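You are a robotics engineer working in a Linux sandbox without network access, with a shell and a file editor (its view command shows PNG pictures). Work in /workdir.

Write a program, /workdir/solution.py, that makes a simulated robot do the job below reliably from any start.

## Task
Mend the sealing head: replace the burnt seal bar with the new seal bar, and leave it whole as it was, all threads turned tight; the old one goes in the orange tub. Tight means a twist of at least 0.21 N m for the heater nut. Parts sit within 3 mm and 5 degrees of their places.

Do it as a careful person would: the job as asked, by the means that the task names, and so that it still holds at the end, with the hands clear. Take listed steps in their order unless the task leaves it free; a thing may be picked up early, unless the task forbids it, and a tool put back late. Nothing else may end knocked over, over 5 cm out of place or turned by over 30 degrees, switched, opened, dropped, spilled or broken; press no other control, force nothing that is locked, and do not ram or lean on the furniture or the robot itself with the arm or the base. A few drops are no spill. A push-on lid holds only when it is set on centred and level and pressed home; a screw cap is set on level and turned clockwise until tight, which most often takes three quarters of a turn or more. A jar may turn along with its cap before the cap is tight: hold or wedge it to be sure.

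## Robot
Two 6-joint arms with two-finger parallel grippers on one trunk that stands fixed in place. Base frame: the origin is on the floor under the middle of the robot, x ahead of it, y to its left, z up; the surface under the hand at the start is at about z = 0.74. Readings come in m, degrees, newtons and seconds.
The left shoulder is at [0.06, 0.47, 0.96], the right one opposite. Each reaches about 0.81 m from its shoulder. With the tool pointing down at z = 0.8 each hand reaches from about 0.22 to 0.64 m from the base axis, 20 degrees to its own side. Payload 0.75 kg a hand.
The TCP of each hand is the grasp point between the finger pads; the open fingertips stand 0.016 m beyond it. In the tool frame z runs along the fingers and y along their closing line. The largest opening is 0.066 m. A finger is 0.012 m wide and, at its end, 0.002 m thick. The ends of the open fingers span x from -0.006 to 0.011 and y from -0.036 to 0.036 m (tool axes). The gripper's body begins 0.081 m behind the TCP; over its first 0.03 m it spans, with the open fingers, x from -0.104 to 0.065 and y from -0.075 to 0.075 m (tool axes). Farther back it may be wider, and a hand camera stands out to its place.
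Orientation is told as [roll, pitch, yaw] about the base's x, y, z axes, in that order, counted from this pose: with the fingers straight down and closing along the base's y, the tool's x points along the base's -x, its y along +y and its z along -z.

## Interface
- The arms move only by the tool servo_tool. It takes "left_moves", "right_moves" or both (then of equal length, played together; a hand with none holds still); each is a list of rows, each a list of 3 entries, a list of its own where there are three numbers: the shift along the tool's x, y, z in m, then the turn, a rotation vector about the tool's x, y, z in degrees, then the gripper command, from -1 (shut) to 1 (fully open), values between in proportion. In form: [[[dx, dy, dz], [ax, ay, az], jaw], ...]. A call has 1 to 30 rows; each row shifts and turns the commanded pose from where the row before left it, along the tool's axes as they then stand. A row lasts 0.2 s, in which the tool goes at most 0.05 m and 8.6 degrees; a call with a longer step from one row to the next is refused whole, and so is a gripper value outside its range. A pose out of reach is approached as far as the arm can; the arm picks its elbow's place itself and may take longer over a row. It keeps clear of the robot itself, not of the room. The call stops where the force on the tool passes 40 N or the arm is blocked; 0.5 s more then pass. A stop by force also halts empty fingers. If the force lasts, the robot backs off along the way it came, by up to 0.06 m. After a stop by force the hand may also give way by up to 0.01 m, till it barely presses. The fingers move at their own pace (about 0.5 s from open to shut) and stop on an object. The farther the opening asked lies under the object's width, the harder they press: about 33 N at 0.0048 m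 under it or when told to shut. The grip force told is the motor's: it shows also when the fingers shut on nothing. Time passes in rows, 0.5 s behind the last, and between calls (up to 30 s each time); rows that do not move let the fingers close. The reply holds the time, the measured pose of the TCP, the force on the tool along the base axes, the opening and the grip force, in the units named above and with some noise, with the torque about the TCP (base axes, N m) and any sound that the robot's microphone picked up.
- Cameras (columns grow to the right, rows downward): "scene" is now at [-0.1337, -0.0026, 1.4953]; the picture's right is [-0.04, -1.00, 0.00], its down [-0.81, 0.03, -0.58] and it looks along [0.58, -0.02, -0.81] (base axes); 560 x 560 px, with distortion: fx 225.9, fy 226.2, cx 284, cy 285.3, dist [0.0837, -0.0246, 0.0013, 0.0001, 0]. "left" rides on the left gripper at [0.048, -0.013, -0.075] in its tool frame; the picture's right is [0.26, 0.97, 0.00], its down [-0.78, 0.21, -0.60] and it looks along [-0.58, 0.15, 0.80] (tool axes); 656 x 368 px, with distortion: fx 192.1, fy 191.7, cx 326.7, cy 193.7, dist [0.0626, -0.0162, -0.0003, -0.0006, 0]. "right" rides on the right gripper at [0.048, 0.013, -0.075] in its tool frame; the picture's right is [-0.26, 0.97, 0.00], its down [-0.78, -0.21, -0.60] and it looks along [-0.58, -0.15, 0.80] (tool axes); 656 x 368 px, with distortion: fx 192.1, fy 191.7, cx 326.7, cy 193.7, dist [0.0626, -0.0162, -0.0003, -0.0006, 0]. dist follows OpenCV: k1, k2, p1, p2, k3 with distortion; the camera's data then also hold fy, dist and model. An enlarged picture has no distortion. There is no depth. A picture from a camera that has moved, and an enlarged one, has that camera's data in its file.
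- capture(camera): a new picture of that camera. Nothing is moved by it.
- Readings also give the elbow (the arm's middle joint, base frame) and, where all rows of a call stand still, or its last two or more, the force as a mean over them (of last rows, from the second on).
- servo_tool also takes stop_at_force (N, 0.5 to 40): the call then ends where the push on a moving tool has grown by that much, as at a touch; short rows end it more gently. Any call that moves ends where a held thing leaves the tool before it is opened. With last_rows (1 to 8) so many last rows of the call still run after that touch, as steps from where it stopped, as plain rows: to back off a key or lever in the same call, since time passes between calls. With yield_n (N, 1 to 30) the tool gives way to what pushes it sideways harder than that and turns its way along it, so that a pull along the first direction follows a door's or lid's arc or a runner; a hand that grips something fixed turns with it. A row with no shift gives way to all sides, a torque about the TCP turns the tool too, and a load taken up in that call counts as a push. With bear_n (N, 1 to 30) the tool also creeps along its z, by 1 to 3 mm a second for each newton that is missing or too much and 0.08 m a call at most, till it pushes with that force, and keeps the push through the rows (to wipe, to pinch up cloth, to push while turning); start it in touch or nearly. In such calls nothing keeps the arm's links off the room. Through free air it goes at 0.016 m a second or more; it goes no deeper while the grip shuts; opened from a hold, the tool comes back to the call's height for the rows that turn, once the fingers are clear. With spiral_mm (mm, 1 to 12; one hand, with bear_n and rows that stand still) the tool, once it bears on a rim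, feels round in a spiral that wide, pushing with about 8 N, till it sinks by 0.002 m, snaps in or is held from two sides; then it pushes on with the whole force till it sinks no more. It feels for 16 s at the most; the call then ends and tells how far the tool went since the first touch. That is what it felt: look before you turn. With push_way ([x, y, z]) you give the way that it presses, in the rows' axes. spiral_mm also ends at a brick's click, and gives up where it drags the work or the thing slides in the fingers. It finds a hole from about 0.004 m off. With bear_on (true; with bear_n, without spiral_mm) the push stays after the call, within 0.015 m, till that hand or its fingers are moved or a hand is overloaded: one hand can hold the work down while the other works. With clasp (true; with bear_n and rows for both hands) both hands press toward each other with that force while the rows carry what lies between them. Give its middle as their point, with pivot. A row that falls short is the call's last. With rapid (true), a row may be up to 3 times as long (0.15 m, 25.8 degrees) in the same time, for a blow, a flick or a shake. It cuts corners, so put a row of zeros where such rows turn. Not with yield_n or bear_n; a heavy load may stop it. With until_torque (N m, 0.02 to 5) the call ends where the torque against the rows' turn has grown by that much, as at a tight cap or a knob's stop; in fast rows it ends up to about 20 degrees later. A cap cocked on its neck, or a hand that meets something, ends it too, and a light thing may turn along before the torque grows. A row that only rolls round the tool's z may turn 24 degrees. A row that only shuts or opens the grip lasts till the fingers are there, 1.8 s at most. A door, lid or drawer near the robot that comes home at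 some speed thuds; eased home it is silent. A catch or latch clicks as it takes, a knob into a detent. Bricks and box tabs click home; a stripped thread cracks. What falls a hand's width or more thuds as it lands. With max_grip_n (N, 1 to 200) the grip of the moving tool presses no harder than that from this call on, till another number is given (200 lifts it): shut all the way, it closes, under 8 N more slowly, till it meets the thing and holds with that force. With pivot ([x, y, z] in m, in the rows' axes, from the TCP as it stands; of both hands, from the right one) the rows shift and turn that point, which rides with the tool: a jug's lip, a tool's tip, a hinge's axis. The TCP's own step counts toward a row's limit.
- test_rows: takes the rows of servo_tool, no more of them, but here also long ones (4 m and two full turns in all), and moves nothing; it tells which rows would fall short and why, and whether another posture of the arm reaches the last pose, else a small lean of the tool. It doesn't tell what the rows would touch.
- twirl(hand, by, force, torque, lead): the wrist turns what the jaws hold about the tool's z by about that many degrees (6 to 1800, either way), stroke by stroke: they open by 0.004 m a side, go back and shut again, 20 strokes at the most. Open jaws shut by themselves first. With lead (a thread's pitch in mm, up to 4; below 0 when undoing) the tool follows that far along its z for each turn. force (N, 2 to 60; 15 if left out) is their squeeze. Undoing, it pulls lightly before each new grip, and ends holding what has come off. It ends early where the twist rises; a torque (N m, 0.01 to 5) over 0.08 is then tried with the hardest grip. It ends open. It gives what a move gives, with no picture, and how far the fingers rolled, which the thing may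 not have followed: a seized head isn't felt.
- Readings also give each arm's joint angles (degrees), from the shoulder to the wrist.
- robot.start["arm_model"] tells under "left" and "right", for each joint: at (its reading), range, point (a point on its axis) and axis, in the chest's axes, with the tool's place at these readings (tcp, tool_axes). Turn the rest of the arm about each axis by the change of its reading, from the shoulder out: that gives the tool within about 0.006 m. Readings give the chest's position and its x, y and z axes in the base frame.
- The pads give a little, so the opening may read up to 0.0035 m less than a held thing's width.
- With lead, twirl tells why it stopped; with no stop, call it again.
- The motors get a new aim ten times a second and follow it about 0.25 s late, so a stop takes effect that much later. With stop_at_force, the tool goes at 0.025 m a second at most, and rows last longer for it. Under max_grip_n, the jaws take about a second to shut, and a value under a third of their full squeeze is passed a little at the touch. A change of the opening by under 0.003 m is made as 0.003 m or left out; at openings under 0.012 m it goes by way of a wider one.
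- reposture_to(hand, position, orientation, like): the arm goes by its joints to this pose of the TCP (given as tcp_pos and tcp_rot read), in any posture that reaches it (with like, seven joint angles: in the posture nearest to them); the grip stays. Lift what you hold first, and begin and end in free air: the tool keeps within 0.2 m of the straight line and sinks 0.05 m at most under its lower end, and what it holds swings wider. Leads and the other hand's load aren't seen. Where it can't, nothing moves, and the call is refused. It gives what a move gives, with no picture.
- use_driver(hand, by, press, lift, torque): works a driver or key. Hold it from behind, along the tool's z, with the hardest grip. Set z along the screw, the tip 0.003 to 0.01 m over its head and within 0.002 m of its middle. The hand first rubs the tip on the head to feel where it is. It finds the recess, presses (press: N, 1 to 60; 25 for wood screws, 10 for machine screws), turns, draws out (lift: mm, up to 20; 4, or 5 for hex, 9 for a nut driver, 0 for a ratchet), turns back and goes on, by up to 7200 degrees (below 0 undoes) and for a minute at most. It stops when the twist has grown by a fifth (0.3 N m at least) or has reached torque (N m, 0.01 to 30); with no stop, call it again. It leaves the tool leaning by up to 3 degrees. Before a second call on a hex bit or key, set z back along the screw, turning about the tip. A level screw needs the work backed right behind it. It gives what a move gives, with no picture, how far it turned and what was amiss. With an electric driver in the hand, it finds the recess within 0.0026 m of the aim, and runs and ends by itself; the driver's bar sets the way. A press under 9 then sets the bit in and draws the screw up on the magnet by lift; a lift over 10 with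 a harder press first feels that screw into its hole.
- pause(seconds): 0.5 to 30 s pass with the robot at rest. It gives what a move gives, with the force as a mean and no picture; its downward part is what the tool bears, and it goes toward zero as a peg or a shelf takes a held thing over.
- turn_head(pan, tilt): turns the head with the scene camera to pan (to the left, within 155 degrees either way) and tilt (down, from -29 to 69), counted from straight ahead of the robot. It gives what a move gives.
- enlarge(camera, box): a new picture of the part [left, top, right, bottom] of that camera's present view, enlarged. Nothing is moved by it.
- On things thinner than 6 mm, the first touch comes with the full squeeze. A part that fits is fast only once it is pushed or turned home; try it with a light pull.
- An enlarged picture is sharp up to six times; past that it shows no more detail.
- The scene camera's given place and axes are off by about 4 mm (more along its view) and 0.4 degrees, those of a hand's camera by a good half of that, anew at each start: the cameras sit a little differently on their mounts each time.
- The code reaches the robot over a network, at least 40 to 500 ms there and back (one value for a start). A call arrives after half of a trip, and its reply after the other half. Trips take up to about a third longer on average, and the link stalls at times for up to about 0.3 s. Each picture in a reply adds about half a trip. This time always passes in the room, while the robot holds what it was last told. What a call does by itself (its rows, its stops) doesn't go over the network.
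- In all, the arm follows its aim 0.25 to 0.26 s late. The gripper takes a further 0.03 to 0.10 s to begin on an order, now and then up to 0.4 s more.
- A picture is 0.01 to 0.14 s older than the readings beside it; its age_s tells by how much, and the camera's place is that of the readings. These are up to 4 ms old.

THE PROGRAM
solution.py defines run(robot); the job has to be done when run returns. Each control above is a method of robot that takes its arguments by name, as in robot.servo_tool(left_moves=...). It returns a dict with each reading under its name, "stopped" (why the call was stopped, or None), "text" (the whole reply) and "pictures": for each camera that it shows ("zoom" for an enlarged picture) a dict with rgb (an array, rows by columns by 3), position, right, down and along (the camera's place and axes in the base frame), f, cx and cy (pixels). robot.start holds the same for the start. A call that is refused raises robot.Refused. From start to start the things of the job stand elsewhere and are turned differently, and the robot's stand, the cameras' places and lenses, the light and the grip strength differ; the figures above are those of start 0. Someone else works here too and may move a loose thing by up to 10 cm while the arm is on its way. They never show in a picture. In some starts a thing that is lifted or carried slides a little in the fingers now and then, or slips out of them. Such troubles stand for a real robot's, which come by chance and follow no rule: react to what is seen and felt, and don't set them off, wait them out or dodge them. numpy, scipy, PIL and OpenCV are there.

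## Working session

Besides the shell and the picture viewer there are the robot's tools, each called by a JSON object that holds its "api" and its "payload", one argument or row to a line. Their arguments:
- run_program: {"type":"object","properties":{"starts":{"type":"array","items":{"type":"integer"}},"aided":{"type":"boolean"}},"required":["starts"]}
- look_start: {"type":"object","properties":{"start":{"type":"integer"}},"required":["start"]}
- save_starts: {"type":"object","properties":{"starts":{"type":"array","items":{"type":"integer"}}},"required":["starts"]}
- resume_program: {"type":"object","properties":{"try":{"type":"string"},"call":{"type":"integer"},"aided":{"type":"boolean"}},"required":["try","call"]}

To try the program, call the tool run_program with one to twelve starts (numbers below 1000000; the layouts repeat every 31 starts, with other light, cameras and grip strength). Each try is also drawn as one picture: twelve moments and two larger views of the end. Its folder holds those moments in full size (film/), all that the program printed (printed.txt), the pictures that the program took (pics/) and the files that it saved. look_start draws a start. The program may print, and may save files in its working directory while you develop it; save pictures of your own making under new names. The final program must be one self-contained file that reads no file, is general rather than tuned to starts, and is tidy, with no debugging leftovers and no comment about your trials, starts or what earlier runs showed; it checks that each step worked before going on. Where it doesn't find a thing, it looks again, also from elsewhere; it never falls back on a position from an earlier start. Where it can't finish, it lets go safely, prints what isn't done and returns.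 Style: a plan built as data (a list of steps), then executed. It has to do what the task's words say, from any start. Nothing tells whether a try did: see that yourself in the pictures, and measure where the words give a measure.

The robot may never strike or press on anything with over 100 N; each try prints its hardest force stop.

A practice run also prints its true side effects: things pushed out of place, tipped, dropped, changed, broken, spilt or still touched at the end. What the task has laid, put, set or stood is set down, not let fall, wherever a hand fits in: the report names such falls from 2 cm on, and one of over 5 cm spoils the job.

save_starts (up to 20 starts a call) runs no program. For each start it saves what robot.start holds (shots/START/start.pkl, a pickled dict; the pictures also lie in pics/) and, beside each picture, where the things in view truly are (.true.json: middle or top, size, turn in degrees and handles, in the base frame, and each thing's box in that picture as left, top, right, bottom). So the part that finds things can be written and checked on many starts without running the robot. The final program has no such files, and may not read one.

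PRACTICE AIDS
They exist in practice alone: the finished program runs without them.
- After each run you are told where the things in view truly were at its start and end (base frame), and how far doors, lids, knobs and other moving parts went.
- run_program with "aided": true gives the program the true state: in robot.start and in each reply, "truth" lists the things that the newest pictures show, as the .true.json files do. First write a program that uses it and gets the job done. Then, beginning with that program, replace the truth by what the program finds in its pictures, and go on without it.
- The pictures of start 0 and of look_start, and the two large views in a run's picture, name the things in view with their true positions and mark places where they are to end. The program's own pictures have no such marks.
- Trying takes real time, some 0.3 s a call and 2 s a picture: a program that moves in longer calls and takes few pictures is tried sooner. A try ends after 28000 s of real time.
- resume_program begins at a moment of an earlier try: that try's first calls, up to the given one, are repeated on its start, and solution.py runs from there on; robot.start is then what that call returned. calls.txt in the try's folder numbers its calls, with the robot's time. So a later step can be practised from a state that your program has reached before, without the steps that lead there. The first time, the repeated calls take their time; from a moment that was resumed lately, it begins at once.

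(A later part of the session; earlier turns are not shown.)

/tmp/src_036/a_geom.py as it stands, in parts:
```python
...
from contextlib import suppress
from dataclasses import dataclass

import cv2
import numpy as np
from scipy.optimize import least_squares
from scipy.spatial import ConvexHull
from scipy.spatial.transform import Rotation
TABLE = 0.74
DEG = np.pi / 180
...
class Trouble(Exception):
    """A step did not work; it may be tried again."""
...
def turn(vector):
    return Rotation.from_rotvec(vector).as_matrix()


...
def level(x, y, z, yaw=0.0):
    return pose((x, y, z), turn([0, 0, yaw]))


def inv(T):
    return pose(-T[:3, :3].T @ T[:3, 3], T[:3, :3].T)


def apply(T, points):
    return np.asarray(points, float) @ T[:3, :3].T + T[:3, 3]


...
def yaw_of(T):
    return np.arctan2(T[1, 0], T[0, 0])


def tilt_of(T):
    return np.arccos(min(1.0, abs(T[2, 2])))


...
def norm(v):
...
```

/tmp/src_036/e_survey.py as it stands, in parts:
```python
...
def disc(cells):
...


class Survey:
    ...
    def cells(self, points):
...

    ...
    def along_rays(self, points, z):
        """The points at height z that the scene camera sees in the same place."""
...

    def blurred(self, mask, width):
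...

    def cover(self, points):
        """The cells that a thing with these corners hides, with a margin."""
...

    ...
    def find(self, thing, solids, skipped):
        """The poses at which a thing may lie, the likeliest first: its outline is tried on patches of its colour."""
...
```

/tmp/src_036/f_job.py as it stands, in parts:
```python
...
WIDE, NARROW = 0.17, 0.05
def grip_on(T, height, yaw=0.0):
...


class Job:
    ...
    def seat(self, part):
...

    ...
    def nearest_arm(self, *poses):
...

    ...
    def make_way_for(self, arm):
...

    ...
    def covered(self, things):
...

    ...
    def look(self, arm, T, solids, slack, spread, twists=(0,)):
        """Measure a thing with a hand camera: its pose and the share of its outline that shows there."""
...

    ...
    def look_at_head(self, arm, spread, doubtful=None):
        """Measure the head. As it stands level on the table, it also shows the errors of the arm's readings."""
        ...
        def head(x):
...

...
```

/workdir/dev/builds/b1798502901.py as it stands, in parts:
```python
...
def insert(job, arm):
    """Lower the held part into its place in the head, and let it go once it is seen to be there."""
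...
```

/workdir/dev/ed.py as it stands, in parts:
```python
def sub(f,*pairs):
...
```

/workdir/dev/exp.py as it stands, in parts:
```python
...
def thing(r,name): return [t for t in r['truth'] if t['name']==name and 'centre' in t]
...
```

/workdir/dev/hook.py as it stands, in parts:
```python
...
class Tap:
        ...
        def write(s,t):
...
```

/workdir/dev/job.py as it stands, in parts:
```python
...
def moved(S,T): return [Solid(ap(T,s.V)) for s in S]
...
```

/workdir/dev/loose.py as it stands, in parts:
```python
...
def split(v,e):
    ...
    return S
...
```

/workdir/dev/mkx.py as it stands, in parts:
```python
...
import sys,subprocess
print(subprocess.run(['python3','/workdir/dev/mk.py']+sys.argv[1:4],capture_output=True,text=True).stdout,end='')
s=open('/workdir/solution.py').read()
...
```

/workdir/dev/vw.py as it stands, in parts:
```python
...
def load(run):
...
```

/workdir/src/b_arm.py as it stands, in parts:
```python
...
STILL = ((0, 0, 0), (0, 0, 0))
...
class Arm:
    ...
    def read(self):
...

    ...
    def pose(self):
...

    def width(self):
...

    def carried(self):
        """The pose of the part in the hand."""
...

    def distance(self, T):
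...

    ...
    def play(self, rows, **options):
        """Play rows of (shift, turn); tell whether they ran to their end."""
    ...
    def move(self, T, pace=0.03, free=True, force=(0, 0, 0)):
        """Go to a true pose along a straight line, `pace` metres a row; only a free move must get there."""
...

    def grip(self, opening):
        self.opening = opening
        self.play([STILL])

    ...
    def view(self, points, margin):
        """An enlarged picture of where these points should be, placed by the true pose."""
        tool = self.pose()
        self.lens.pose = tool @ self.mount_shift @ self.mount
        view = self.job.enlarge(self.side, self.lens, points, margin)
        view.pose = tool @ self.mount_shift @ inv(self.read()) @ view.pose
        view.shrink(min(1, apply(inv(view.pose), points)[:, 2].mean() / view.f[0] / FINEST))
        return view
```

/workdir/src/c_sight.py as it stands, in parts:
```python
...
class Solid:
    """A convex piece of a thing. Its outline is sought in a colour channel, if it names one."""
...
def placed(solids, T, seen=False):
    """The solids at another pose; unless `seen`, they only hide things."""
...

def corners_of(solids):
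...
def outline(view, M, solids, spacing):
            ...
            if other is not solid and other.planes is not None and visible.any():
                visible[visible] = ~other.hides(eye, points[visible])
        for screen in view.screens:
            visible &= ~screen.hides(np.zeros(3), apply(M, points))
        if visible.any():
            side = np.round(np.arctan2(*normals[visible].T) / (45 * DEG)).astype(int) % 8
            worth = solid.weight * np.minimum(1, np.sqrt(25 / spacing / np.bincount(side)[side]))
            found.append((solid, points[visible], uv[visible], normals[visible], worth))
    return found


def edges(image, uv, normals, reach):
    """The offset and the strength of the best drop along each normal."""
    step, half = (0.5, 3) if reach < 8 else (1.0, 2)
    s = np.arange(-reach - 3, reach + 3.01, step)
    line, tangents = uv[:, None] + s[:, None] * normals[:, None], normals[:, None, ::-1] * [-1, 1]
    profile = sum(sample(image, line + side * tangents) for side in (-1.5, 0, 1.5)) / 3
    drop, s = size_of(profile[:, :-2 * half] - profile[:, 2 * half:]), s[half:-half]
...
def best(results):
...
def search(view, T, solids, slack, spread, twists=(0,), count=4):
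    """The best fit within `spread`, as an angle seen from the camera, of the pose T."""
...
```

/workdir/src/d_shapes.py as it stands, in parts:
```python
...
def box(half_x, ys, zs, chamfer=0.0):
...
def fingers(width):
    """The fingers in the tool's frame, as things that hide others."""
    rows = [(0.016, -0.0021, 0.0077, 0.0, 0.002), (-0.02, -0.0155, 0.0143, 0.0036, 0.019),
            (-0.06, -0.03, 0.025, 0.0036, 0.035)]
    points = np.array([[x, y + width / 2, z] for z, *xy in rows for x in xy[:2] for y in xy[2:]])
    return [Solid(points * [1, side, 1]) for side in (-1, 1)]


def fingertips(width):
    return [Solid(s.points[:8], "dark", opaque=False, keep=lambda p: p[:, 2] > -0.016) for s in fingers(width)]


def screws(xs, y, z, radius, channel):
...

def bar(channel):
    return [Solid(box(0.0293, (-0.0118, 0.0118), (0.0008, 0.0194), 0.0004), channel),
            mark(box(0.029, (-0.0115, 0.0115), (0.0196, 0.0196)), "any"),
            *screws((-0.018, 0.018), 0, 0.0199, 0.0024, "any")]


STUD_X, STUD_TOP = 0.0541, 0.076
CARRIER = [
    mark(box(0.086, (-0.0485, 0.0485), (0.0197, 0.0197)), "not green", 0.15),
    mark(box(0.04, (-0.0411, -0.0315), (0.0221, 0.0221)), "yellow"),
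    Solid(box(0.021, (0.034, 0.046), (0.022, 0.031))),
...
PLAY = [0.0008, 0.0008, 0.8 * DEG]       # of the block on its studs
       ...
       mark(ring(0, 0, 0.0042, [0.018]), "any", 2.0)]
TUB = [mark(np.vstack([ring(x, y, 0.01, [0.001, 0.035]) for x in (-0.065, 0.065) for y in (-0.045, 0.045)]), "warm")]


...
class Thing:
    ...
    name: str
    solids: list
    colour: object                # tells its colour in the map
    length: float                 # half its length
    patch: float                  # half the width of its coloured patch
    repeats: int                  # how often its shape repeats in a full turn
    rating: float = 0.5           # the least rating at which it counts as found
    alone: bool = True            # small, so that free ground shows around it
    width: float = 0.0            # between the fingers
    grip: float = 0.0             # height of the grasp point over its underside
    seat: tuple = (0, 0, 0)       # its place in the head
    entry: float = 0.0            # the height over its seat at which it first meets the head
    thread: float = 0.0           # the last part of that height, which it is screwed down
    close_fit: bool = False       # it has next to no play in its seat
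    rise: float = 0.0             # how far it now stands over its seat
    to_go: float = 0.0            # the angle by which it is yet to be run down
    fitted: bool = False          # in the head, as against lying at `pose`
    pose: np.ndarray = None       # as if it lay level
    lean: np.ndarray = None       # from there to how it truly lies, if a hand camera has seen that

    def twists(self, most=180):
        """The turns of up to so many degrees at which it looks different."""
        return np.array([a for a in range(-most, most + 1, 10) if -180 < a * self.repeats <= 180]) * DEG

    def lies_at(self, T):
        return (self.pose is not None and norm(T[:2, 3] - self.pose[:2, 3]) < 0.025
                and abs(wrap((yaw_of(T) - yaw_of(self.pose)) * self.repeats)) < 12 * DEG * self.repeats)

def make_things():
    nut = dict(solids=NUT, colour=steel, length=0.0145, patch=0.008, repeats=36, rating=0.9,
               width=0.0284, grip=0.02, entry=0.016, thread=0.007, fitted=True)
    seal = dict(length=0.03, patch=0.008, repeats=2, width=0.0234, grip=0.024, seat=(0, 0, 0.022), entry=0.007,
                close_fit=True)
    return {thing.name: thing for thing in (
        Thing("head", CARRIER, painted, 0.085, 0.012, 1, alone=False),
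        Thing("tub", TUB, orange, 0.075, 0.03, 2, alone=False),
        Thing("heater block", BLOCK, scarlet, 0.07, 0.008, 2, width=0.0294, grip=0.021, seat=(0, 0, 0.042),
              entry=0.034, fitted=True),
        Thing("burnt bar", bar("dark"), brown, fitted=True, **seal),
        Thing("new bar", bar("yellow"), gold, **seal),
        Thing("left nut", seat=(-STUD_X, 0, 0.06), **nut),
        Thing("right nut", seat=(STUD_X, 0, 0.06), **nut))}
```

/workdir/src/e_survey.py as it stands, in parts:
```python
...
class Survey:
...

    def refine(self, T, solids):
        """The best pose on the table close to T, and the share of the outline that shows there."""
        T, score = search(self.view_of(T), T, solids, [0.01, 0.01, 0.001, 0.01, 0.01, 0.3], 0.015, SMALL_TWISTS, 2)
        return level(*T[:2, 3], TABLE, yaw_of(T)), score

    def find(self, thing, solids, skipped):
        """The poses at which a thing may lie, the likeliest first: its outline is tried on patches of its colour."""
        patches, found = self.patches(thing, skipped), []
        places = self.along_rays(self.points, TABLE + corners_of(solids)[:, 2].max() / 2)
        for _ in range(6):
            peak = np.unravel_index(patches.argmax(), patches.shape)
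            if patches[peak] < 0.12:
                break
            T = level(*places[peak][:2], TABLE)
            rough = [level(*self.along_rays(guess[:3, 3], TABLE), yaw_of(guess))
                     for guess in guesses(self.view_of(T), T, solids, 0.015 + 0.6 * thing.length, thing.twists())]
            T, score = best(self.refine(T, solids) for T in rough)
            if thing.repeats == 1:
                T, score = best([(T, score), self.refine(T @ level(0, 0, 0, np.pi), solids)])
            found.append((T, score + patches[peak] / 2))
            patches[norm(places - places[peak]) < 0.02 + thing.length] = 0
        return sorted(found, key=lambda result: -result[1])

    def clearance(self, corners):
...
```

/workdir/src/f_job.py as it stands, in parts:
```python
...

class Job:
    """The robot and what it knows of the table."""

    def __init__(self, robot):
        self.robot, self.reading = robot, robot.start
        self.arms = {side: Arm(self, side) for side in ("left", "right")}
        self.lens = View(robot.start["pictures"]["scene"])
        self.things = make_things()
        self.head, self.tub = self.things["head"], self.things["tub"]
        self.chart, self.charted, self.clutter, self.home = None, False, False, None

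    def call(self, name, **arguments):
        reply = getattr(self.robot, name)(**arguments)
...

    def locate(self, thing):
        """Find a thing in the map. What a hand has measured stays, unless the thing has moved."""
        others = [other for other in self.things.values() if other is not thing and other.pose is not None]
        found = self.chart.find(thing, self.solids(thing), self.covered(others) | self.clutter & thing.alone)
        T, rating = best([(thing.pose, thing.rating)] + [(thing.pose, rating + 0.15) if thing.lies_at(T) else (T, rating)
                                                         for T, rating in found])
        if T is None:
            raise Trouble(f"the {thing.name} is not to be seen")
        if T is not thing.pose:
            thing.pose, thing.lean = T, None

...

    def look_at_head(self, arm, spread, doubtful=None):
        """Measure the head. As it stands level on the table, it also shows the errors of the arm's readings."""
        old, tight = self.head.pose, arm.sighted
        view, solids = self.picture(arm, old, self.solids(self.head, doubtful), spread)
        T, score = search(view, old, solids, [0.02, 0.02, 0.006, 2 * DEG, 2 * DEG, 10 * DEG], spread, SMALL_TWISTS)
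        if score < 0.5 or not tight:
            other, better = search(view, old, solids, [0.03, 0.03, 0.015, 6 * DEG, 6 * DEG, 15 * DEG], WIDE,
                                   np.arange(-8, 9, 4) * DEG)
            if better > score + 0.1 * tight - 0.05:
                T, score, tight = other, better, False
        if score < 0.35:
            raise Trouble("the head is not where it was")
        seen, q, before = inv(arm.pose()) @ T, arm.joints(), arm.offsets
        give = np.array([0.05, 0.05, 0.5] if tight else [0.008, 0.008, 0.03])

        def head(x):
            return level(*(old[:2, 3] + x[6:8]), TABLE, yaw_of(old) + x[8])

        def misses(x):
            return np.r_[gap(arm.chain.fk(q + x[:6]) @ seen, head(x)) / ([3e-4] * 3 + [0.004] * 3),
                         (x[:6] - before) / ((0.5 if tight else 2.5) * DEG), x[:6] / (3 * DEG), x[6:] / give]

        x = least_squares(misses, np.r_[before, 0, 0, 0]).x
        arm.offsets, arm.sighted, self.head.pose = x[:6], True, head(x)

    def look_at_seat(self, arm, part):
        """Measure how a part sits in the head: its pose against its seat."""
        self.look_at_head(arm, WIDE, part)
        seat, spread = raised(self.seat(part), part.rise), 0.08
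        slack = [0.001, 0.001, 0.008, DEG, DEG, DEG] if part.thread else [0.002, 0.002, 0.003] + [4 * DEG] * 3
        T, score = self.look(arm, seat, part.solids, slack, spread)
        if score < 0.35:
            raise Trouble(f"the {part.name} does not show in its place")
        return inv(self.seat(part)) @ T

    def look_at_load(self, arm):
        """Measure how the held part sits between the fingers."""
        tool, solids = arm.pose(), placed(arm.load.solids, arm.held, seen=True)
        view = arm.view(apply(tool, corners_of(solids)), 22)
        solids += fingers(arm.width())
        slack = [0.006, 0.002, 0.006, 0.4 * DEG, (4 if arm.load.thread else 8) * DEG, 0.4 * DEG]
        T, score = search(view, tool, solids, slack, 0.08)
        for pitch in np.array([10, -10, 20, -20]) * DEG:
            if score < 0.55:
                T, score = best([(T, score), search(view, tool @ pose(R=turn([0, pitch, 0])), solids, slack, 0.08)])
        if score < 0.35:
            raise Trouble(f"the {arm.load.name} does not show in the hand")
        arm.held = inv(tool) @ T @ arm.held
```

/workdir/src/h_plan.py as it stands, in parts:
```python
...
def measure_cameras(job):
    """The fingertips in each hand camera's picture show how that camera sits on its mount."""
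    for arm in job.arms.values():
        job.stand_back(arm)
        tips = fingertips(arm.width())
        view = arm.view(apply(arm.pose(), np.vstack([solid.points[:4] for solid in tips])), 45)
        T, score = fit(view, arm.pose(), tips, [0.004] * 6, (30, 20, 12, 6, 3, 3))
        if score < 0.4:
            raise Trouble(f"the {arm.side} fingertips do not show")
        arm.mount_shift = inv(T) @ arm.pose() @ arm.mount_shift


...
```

View /tmp/m.png

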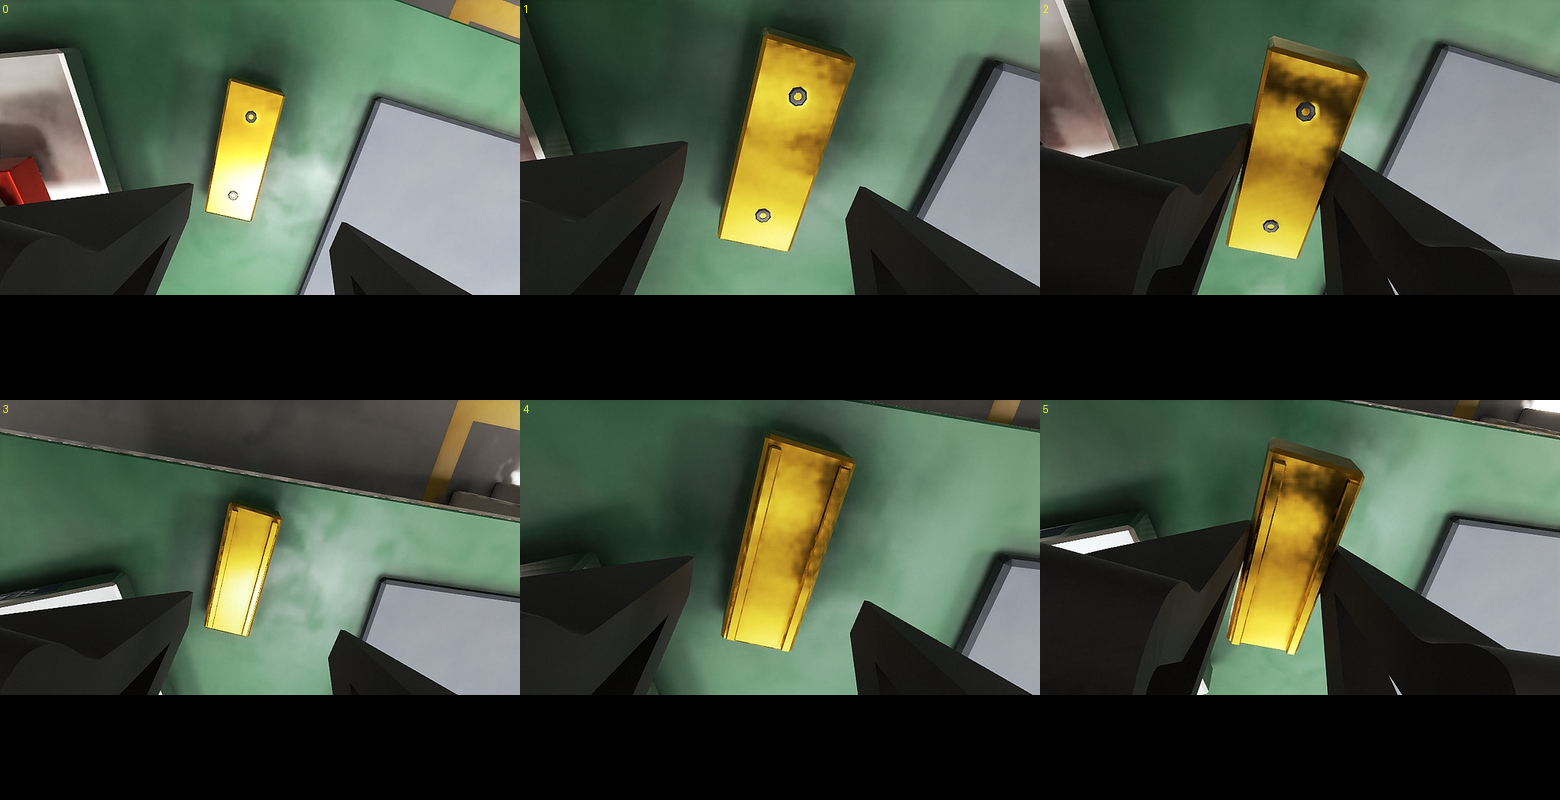

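```bash
cd /workdir/dev; cat > /tmp/e.py <<'E'
import sys;sys.path.insert(0,'/workdir/dev')
from ed import sub
sub('a_geom.py',
('''from scipy.optimize import least_squares
''','''from scipy.ndimage import zoom
from scipy.optimize import least_squares
'''),
('''from dataclasses import dataclass
''','''from dataclasses import dataclass, field
'''),
('''def tilt_of(T):
    return np.arccos(min(1.0, abs(T[2, 2])))
''','''def roll_of(T):
    return np.arctan2(T[2, 1], T[2, 2])


def tilt_of(T):
    return np.arccos(np.clip(T[2, 2], -1, 1))
'''))
sub('b_arm.py',
('''    def grip(self, opening):
''','''    def feel_in(self):
        """Bear lightly on a rim and feel round in a spiral till the held part sinks."""
        self.play([STILL] * 2, bear_n=4, spiral_mm=5)
        self.command, self.anchored = self.read(), False

    def grip(self, opening):
'''),
('''        """An enlarged picture of where these points should be, placed by the true pose."""
''','''        """An enlarged picture of where these points should be, placed by the true pose; the fingers hide some."""
'''),
('''FINEST))
        return view
''','''FINEST))
        view.screens = placed(map(Solid, fingers(self.width())), inv(view.pose) @ tool)
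        return view
'''))
sub('d_shapes.py',
('''    """The fingers in the tool's frame, as things that hide others."""
''','''    """The corners of both fingers in the tool's frame, from the tips back."""
'''),
('''    return [Solid(points * [1, side, 1]) for side in (-1, 1)]
''','''    return np.array([points * [1, side, 1] for side in (-1, 1)])
'''),
('''Solid(s.points[:8], "dark", opaque=False, keep=lambda p: p[:, 2] > -0.016) for s in fingers(width)]''',
 '''Solid(finger[:8], "dark", opaque=False, keep=lambda p: p[:, 2] > -0.016) for finger in fingers(width)]'''),
('''def bar(channel):
''','''BAR_SCREWS = screws((-0.018, 0.018), 0, 0.0199, 0.0024, "any")


def bar(channel):
'''),
('''(0.0196, 0.0196)), "any"),
            *screws((-0.018, 0.018), 0, 0.0199, 0.0024, "any")]
''','''(0.0196, 0.0196)), "any"), *BAR_SCREWS]
'''),
('''CARRIER = [
''','''CARRIER = [
    Solid(box(0.085, (-0.048, 0.048), (0, 0.0195))),
'''),
('''for y in (-0.045, 0.045)]), "warm")]
''','''for y in (-0.045, 0.045)]), "warm"),
       *[Solid(box(half_x, (y - half_y, y + half_y), (0.003, 0.034)) + [x, 0, 0]) for side in (-1, 1)
         for x, y, half_x, half_y in [(side * 0.073, 0, 0.001, 0.045), (0, side * 0.053, 0.065, 0.001)]]]
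'''),
('''    width: float = 0.0            # between the fingers
''','''    width: float = 0.0            # between the fingers
    height: float = 0.02
    faces: tuple = (0,)           # the rolls, in degrees, at which it may lie after a fall
    telltale: list = None         # the marks on its top, if its outline does not tell which way up it is
'''),
('''    lean: np.ndarray = None       # from there to how it truly lies, if a hand camera has seen that
''','''    lean: np.ndarray = field(default_factory=pose)     # from there to how it truly lies
    before: np.ndarray = None     # while it is carried or lost: the map's colours from before that

    def place(self, T):
        middle = np.array([0, 0, self.height / 2])
        self.pose = level(*apply(T, middle) - middle, yaw_of(T))
        self.lean = inv(self.pose) @ T

    def rolled(self, angle):
        middle = pose((0, 0, self.height / 2))
        return middle @ pose(R=turn([angle, 0, 0])) @ inv(middle)

    def corners(self, T):
        return apply(T, corners_of(self.solids))

    def lowest(self, T):
        return self.corners(T)[:, 2].min()
'''),
('''               width=0.0284, grip=0.02, entry''','''               width=0.0284, height=0.018, faces=(0, 90), grip=0.02, entry'''),
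('''0.008, 2, width=0.0294, grip=0.021, seat=(0, 0, 0.042),
              entry=0.034, fitted=True),''','''0.008, 2, width=0.0294, height=0.026, faces=(0, 90, -90, 180),
              grip=0.021, seat=(0, 0, 0.042), entry=0.034, fitted=True),'''),
('''gold, **seal),''','''gold, faces=(0, 90, 180), telltale=BAR_SCREWS, **seal),'''))
sub('e_survey.py',
('''    def refine(self, T, solids):
''','''    def changes(self, thing, skipped):
        """For each cell: how much has changed about it since the thing was lost, above all to its colour."""
        changed = (norm(self.colour - thing.before) > 0.15) & (self.top > 0) & ~skipped
        changed = cv2.morphologyEx(changed.astype(np.uint8), cv2.MORPH_OPEN, disc(3))
        return self.blurred(changed * (0.6 + 0.4 * thing.colour(*cv2.split(self.colour))), thing.patch)

    def refine(self, T, solids):
'''),
('''    def find(self, thing, solids, skipped):
        """The poses at which a thing may lie, the likeliest first: its outline is tried on patches of its colour."""
        patches, found = self.patches(thing, skipped), []
''','''    def find(self, thing, solids, patches):
        """The poses at which a thing may lie, and their ratings: its outline is tried on the best patches."""
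        found = []
'''),
('''        return sorted(found, key=lambda result: -result[1])
''','''        return found

    def relief(self, solids):
        """For each cell: how high these solids reach over it or close by."""
        layer = np.zeros(self.top.shape, np.float32)
        for points in sorted((solid.points for solid in solids), key=lambda points: points[:, 2].max()):
            cv2.fillConvexPoly(layer, cv2.convexHull(self.cells(points).round().astype(np.int32)), points[:, 2].max())
        return cv2.dilate(layer, disc(3))
'''))
s=open('/workdir/src/f_job.py').read()
a=s.index('    def locate(self, thing):');b=s.index('    def look_at_head(')
s=s[:a]+'''    def lose(self, thing):
        """From now on the thing is to be sought where it was, and wherever the map has changed."""
        place = self.chart.cover(thing.corners(self.seat(thing) if thing.fitted else thing.pose))
        thing.before = np.where(place[..., None], np.inf, self.chart.colour)

    def locate(self, thing):
        """Find a thing in the map. What a hand has measured stays, unless the thing has moved."""
        others = [other for other in self.things.values() if other is not thing and other.pose is not None]
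        if thing.before is None:
            patches = self.chart.patches(thing, self.covered(others) | self.clutter & thing.alone)
        else:
            patches = self.chart.changes(thing, self.covered([other for other in others if other.alone]))
        found = sorted(((thing.pose, rating + 0.15) if thing.lies_at(T) else (T, rating) for T, rating in
                        self.chart.find(thing, self.solids(thing), patches)), key=lambda result: -result[1])
        T = best([(thing.pose, thing.rating)] + found)[0]
        if T is None or thing.before is not None:
            self.seek(thing, [T for T, _ in found if self.nearest_arm(T).distance(T) < 0.68][:3])
        elif T is not thing.pose:
            thing.place(T)

    def seek(self, thing, places):
        """Look for a thing at these places with a hand camera, each time from the other side than before."""
        results = [(None, 0.45)]
        for T in places:
            on_head = thing.alone and self.near_head(T[:2, 3])
            heights = (0, 0.022, 0.042, 0.064) if on_head else (0,)
            spots = self.chart.along_rays(T[:3, 3], TABLE + np.array(heights)[:, None])
            arm, self.aspect = self.nearest_arm(pose(spots.mean(0))), -self.aspect
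            x, y, _ = spots.mean(0) - arm.chain.shoulder
            self.make_way_for(arm)
            arm.opening = 0.066
            arm.move(grip_on(level(*spots.mean(0), np.arctan2(y, x) + self.aspect), 0.135) @ pose((-0.035, 0, 0)))
            if on_head:
                with suppress(Trouble):
                    self.look_at_head(arm, WIDE)
            results.append(self.examine(arm, thing, [level(*spot, yaw_of(T)) for spot in spots]))
            if results[-1][1] > 0.65:
                break
        T = best(results)[0]
        if T is None:
            raise Trouble(f"the {thing.name} is not to be seen")
        thing.place(T)
        thing.before = None

    def near_head(self, points):
        return norm(points - self.head.pose[:2, 3]).min() < 0.17

    def picture(self, arm, poses, solids, spread):
        """A hand camera's view of the solids at these poses, past the part in that hand."""
        corners = corners_of([solid for solid in solids if solid.channel])
        view = arm.view(np.vstack([apply(T, corners) for T in poses]), 8 + 190 * spread)
        if arm.load:
            view.screens += placed(arm.load.solids, inv(view.pose) @ arm.carried())
        return view

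    def examine(self, arm, thing, poses):
        """How a thing lies near one of these poses, on any of its faces; and the rating of that."""
        view, results = self.picture(arm, poses, thing.solids, WIDE), []
        for face in thing.faces:
            lean = thing.rolled(face * DEG)
            T, score = search_widely(view, poses, placed(self.solids(thing), lean, True), np.arange(-90, 90, 10) * DEG)
            if thing.telltale and face == 0:
                score += 0.6 * (fit(view, T, thing.telltale, [0.0005] * 3 + [0.01] * 3, (3, 3))[1] - 0.45)
            results.append((T @ lean, score))
        return best(results)

    def look_at(self, arm, thing, spread):
        """Measure a thing that lies loose."""
        solids = placed(thing.solids, thing.lean, seen=True)
        view = self.picture(arm, [thing.pose], solids, spread)
        if spread > NARROW:
            T, score = search_widely(view, [thing.pose], solids, thing.twists(10))
        else:
            T, score = search(view, thing.pose, solids, [0.005] * 3 + [6 * DEG] * 3, spread)
        if score < 0.35:
            self.lose(thing)
            raise Trouble(f"the {thing.name} is not where it was")
        thing.place(T @ thing.lean)

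'''+s[b:]
open('/workdir/src/f_job.py','w').write(s)
sub('f_job.py',
('''class Job:
''','''def search_widely(view, poses, solids, twists):
    """The best fit about any of these poses; if that is poor, the thing may be leaning on something."""
    slack = [0.02, 0.02, 0.01, 6 * DEG, 6 * DEG, 15 * DEG]
    results = [search(view, T, solids, slack, WIDE, twists) for T in poses]
    if best(results)[1] < 0.55:
        tips = np.array([(0, 0, 0), (22, 0, 0), (-22, 0, 0), (0, 14, 0), (0, -14, 0)]) * DEG
        twists = np.union1d(twists.round(3), (np.arange(-40, 41, 10) * DEG).round(3))
        results += [search(view, T @ pose(R=turn(tip)), solids, slack, WIDE, twists) for T in poses for tip in tips]
    return best(results)


class Job:
'''),
('''self.home = None, False, False, None
''','''self.home = None, False, False, None
        self.aspect = np.pi / 2
'''),
('''        view, solids = self.picture(arm, old, self.solids(self.head, doubtful), spread)
        T, score = search(view, old, solids, [0.02, 0.02, 0.006, 2 * DEG, 2 * DEG, 10 * DEG], spread, SMALL_TWISTS)
''','''        solids = self.solids(self.head, doubtful)
        view = self.picture(arm, [old], solids, spread)
        T, score = search(view, old, solids, [0.02, 0.02, 0.006, 2 * DEG, 2 * DEG, 10 * DEG] + PLAY, spread,
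                          SMALL_TWISTS)
'''),
('''6 * DEG, 6 * DEG, 15 * DEG], WIDE,
                                   np''','''6 * DEG, 6 * DEG, 15 * DEG] + PLAY, WIDE,
                                   np'''),
('''        give = np.array([0.05, 0.05, 0.5] if tight else [0.008, 0.008, 0.03])
''','''        give = np.array([0.05, 0.05, 0.5] if arm.sighted else [0.007, 0.007, 0.5 * DEG])
'''),
('''((0.5 if tight else 2.5) * DEG), x[:6] / (3 * DEG), x[6:] / give]''','''((0.5 if tight else 2.5) * DEG), x[6:] / give]'''),
('''        T, score = self.look(arm, seat, part.solids, slack, spread)
''','''        T, score = search(self.picture(arm, [seat], part.solids, spread), seat, part.solids, slack, spread)
'''),
('''        solids += fingers(arm.width())
''',''))
sub('h_plan.py',('''        T, score = fit(view, arm.pose(), tips''','''        view.screens = []
        T, score = fit(view, arm.pose(), tips'''))
E
python3 /tmp/e.py; sed -n '/def look_at_head/,$p' ../src/f_job.py
```

```text
    def look_at_head(self, arm, spread, doubtful=None):
        """Measure the head. As it stands level on the table, it also shows the errors of the arm's readings."""
        old, tight = self.head.pose, arm.sighted
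        solids = self.solids(self.head, doubtful)
        view = self.picture(arm, [old], solids, spread)
        T, score = search(view, old, solids, [0.02, 0.02, 0.006, 2 * DEG, 2 * DEG, 10 * DEG] + PLAY, spread,
                          SMALL_TWISTS)
        if score < 0.5 or not tight:
            other, better = search(view, old, solids, [0.03, 0.03, 0.015, 6 * DEG, 6 * DEG, 15 * DEG] + PLAY, WIDE,
                                   np.arange(-8, 9, 4) * DEG)
            if better > score + 0.1 * tight - 0.05:
                T, score, tight = other, better, False
        if score < 0.35:
            raise Trouble("the head is not where it was")
        seen, q, before = inv(arm.pose()) @ T, arm.joints(), arm.offsets
        give = np.array([0.05, 0.05, 0.5] if arm.sighted else [0.007, 0.007, 0.5 * DEG])

        def head(x):
            return level(*(old[:2, 3] + x[6:8]), TABLE, yaw_of(old) + x[8])

        def misses(x):
            return np.r_[gap(arm.chain.fk(q + x[:6]) @ seen, head(x)) / ([3e-4] * 3 + [0.004] * 3),
                         (x[:6] - before) / ((0.5 if tight else 2.5) * DEG), x[6:] / give]

        x = least_squares(misses, np.r_[before, 0, 0, 0]).x
        arm.offsets, arm.sighted, self.head.pose = x[:6], True, head(x)

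    def look_at_seat(self, arm, part):
        """Measure how a part sits in the head: its pose against its seat."""
        self.look_at_head(arm, WIDE, part)
        seat, spread = raised(self.seat(part), part.rise), 0.08
        slack = [0.001, 0.001, 0.008, DEG, DEG, DEG] if part.thread else [0.002, 0.002, 0.003] + [4 * DEG] * 3
        T, score = search(self.picture(arm, [seat], part.solids, spread), seat, part.solids, slack, spread)
        if score < 0.35:
            raise Trouble(f"the {part.name} does not show in its place")
        return inv(self.seat(part)) @ T

    def look_at_load(self, arm):
        """Measure how the held part sits between the fingers."""
        tool, solids = arm.pose(), placed(arm.load.solids, arm.held, seen=True)
        view = arm.view(apply(tool, corners_of(solids)), 22)
        slack = [0.006, 0.002, 0.006, 0.4 * DEG, (4 if arm.load.thread else 8) * DEG, 0.4 * DEG]
        T, score = search(view, tool, solids, slack, 0.08)
        for pitch in np.array([10, -10, 20, -20]) * DEG:
            if score < 0.55:
                T, score = best([(T, score), search(view, tool @ pose(R=turn([0, pitch, 0])), solids, slack, 0.08)])
        if score < 0.35:
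            raise Trouble(f"the {arm.load.name} does not show in the hand")
        arm.held = inv(tool) @ T @ arm.held
```

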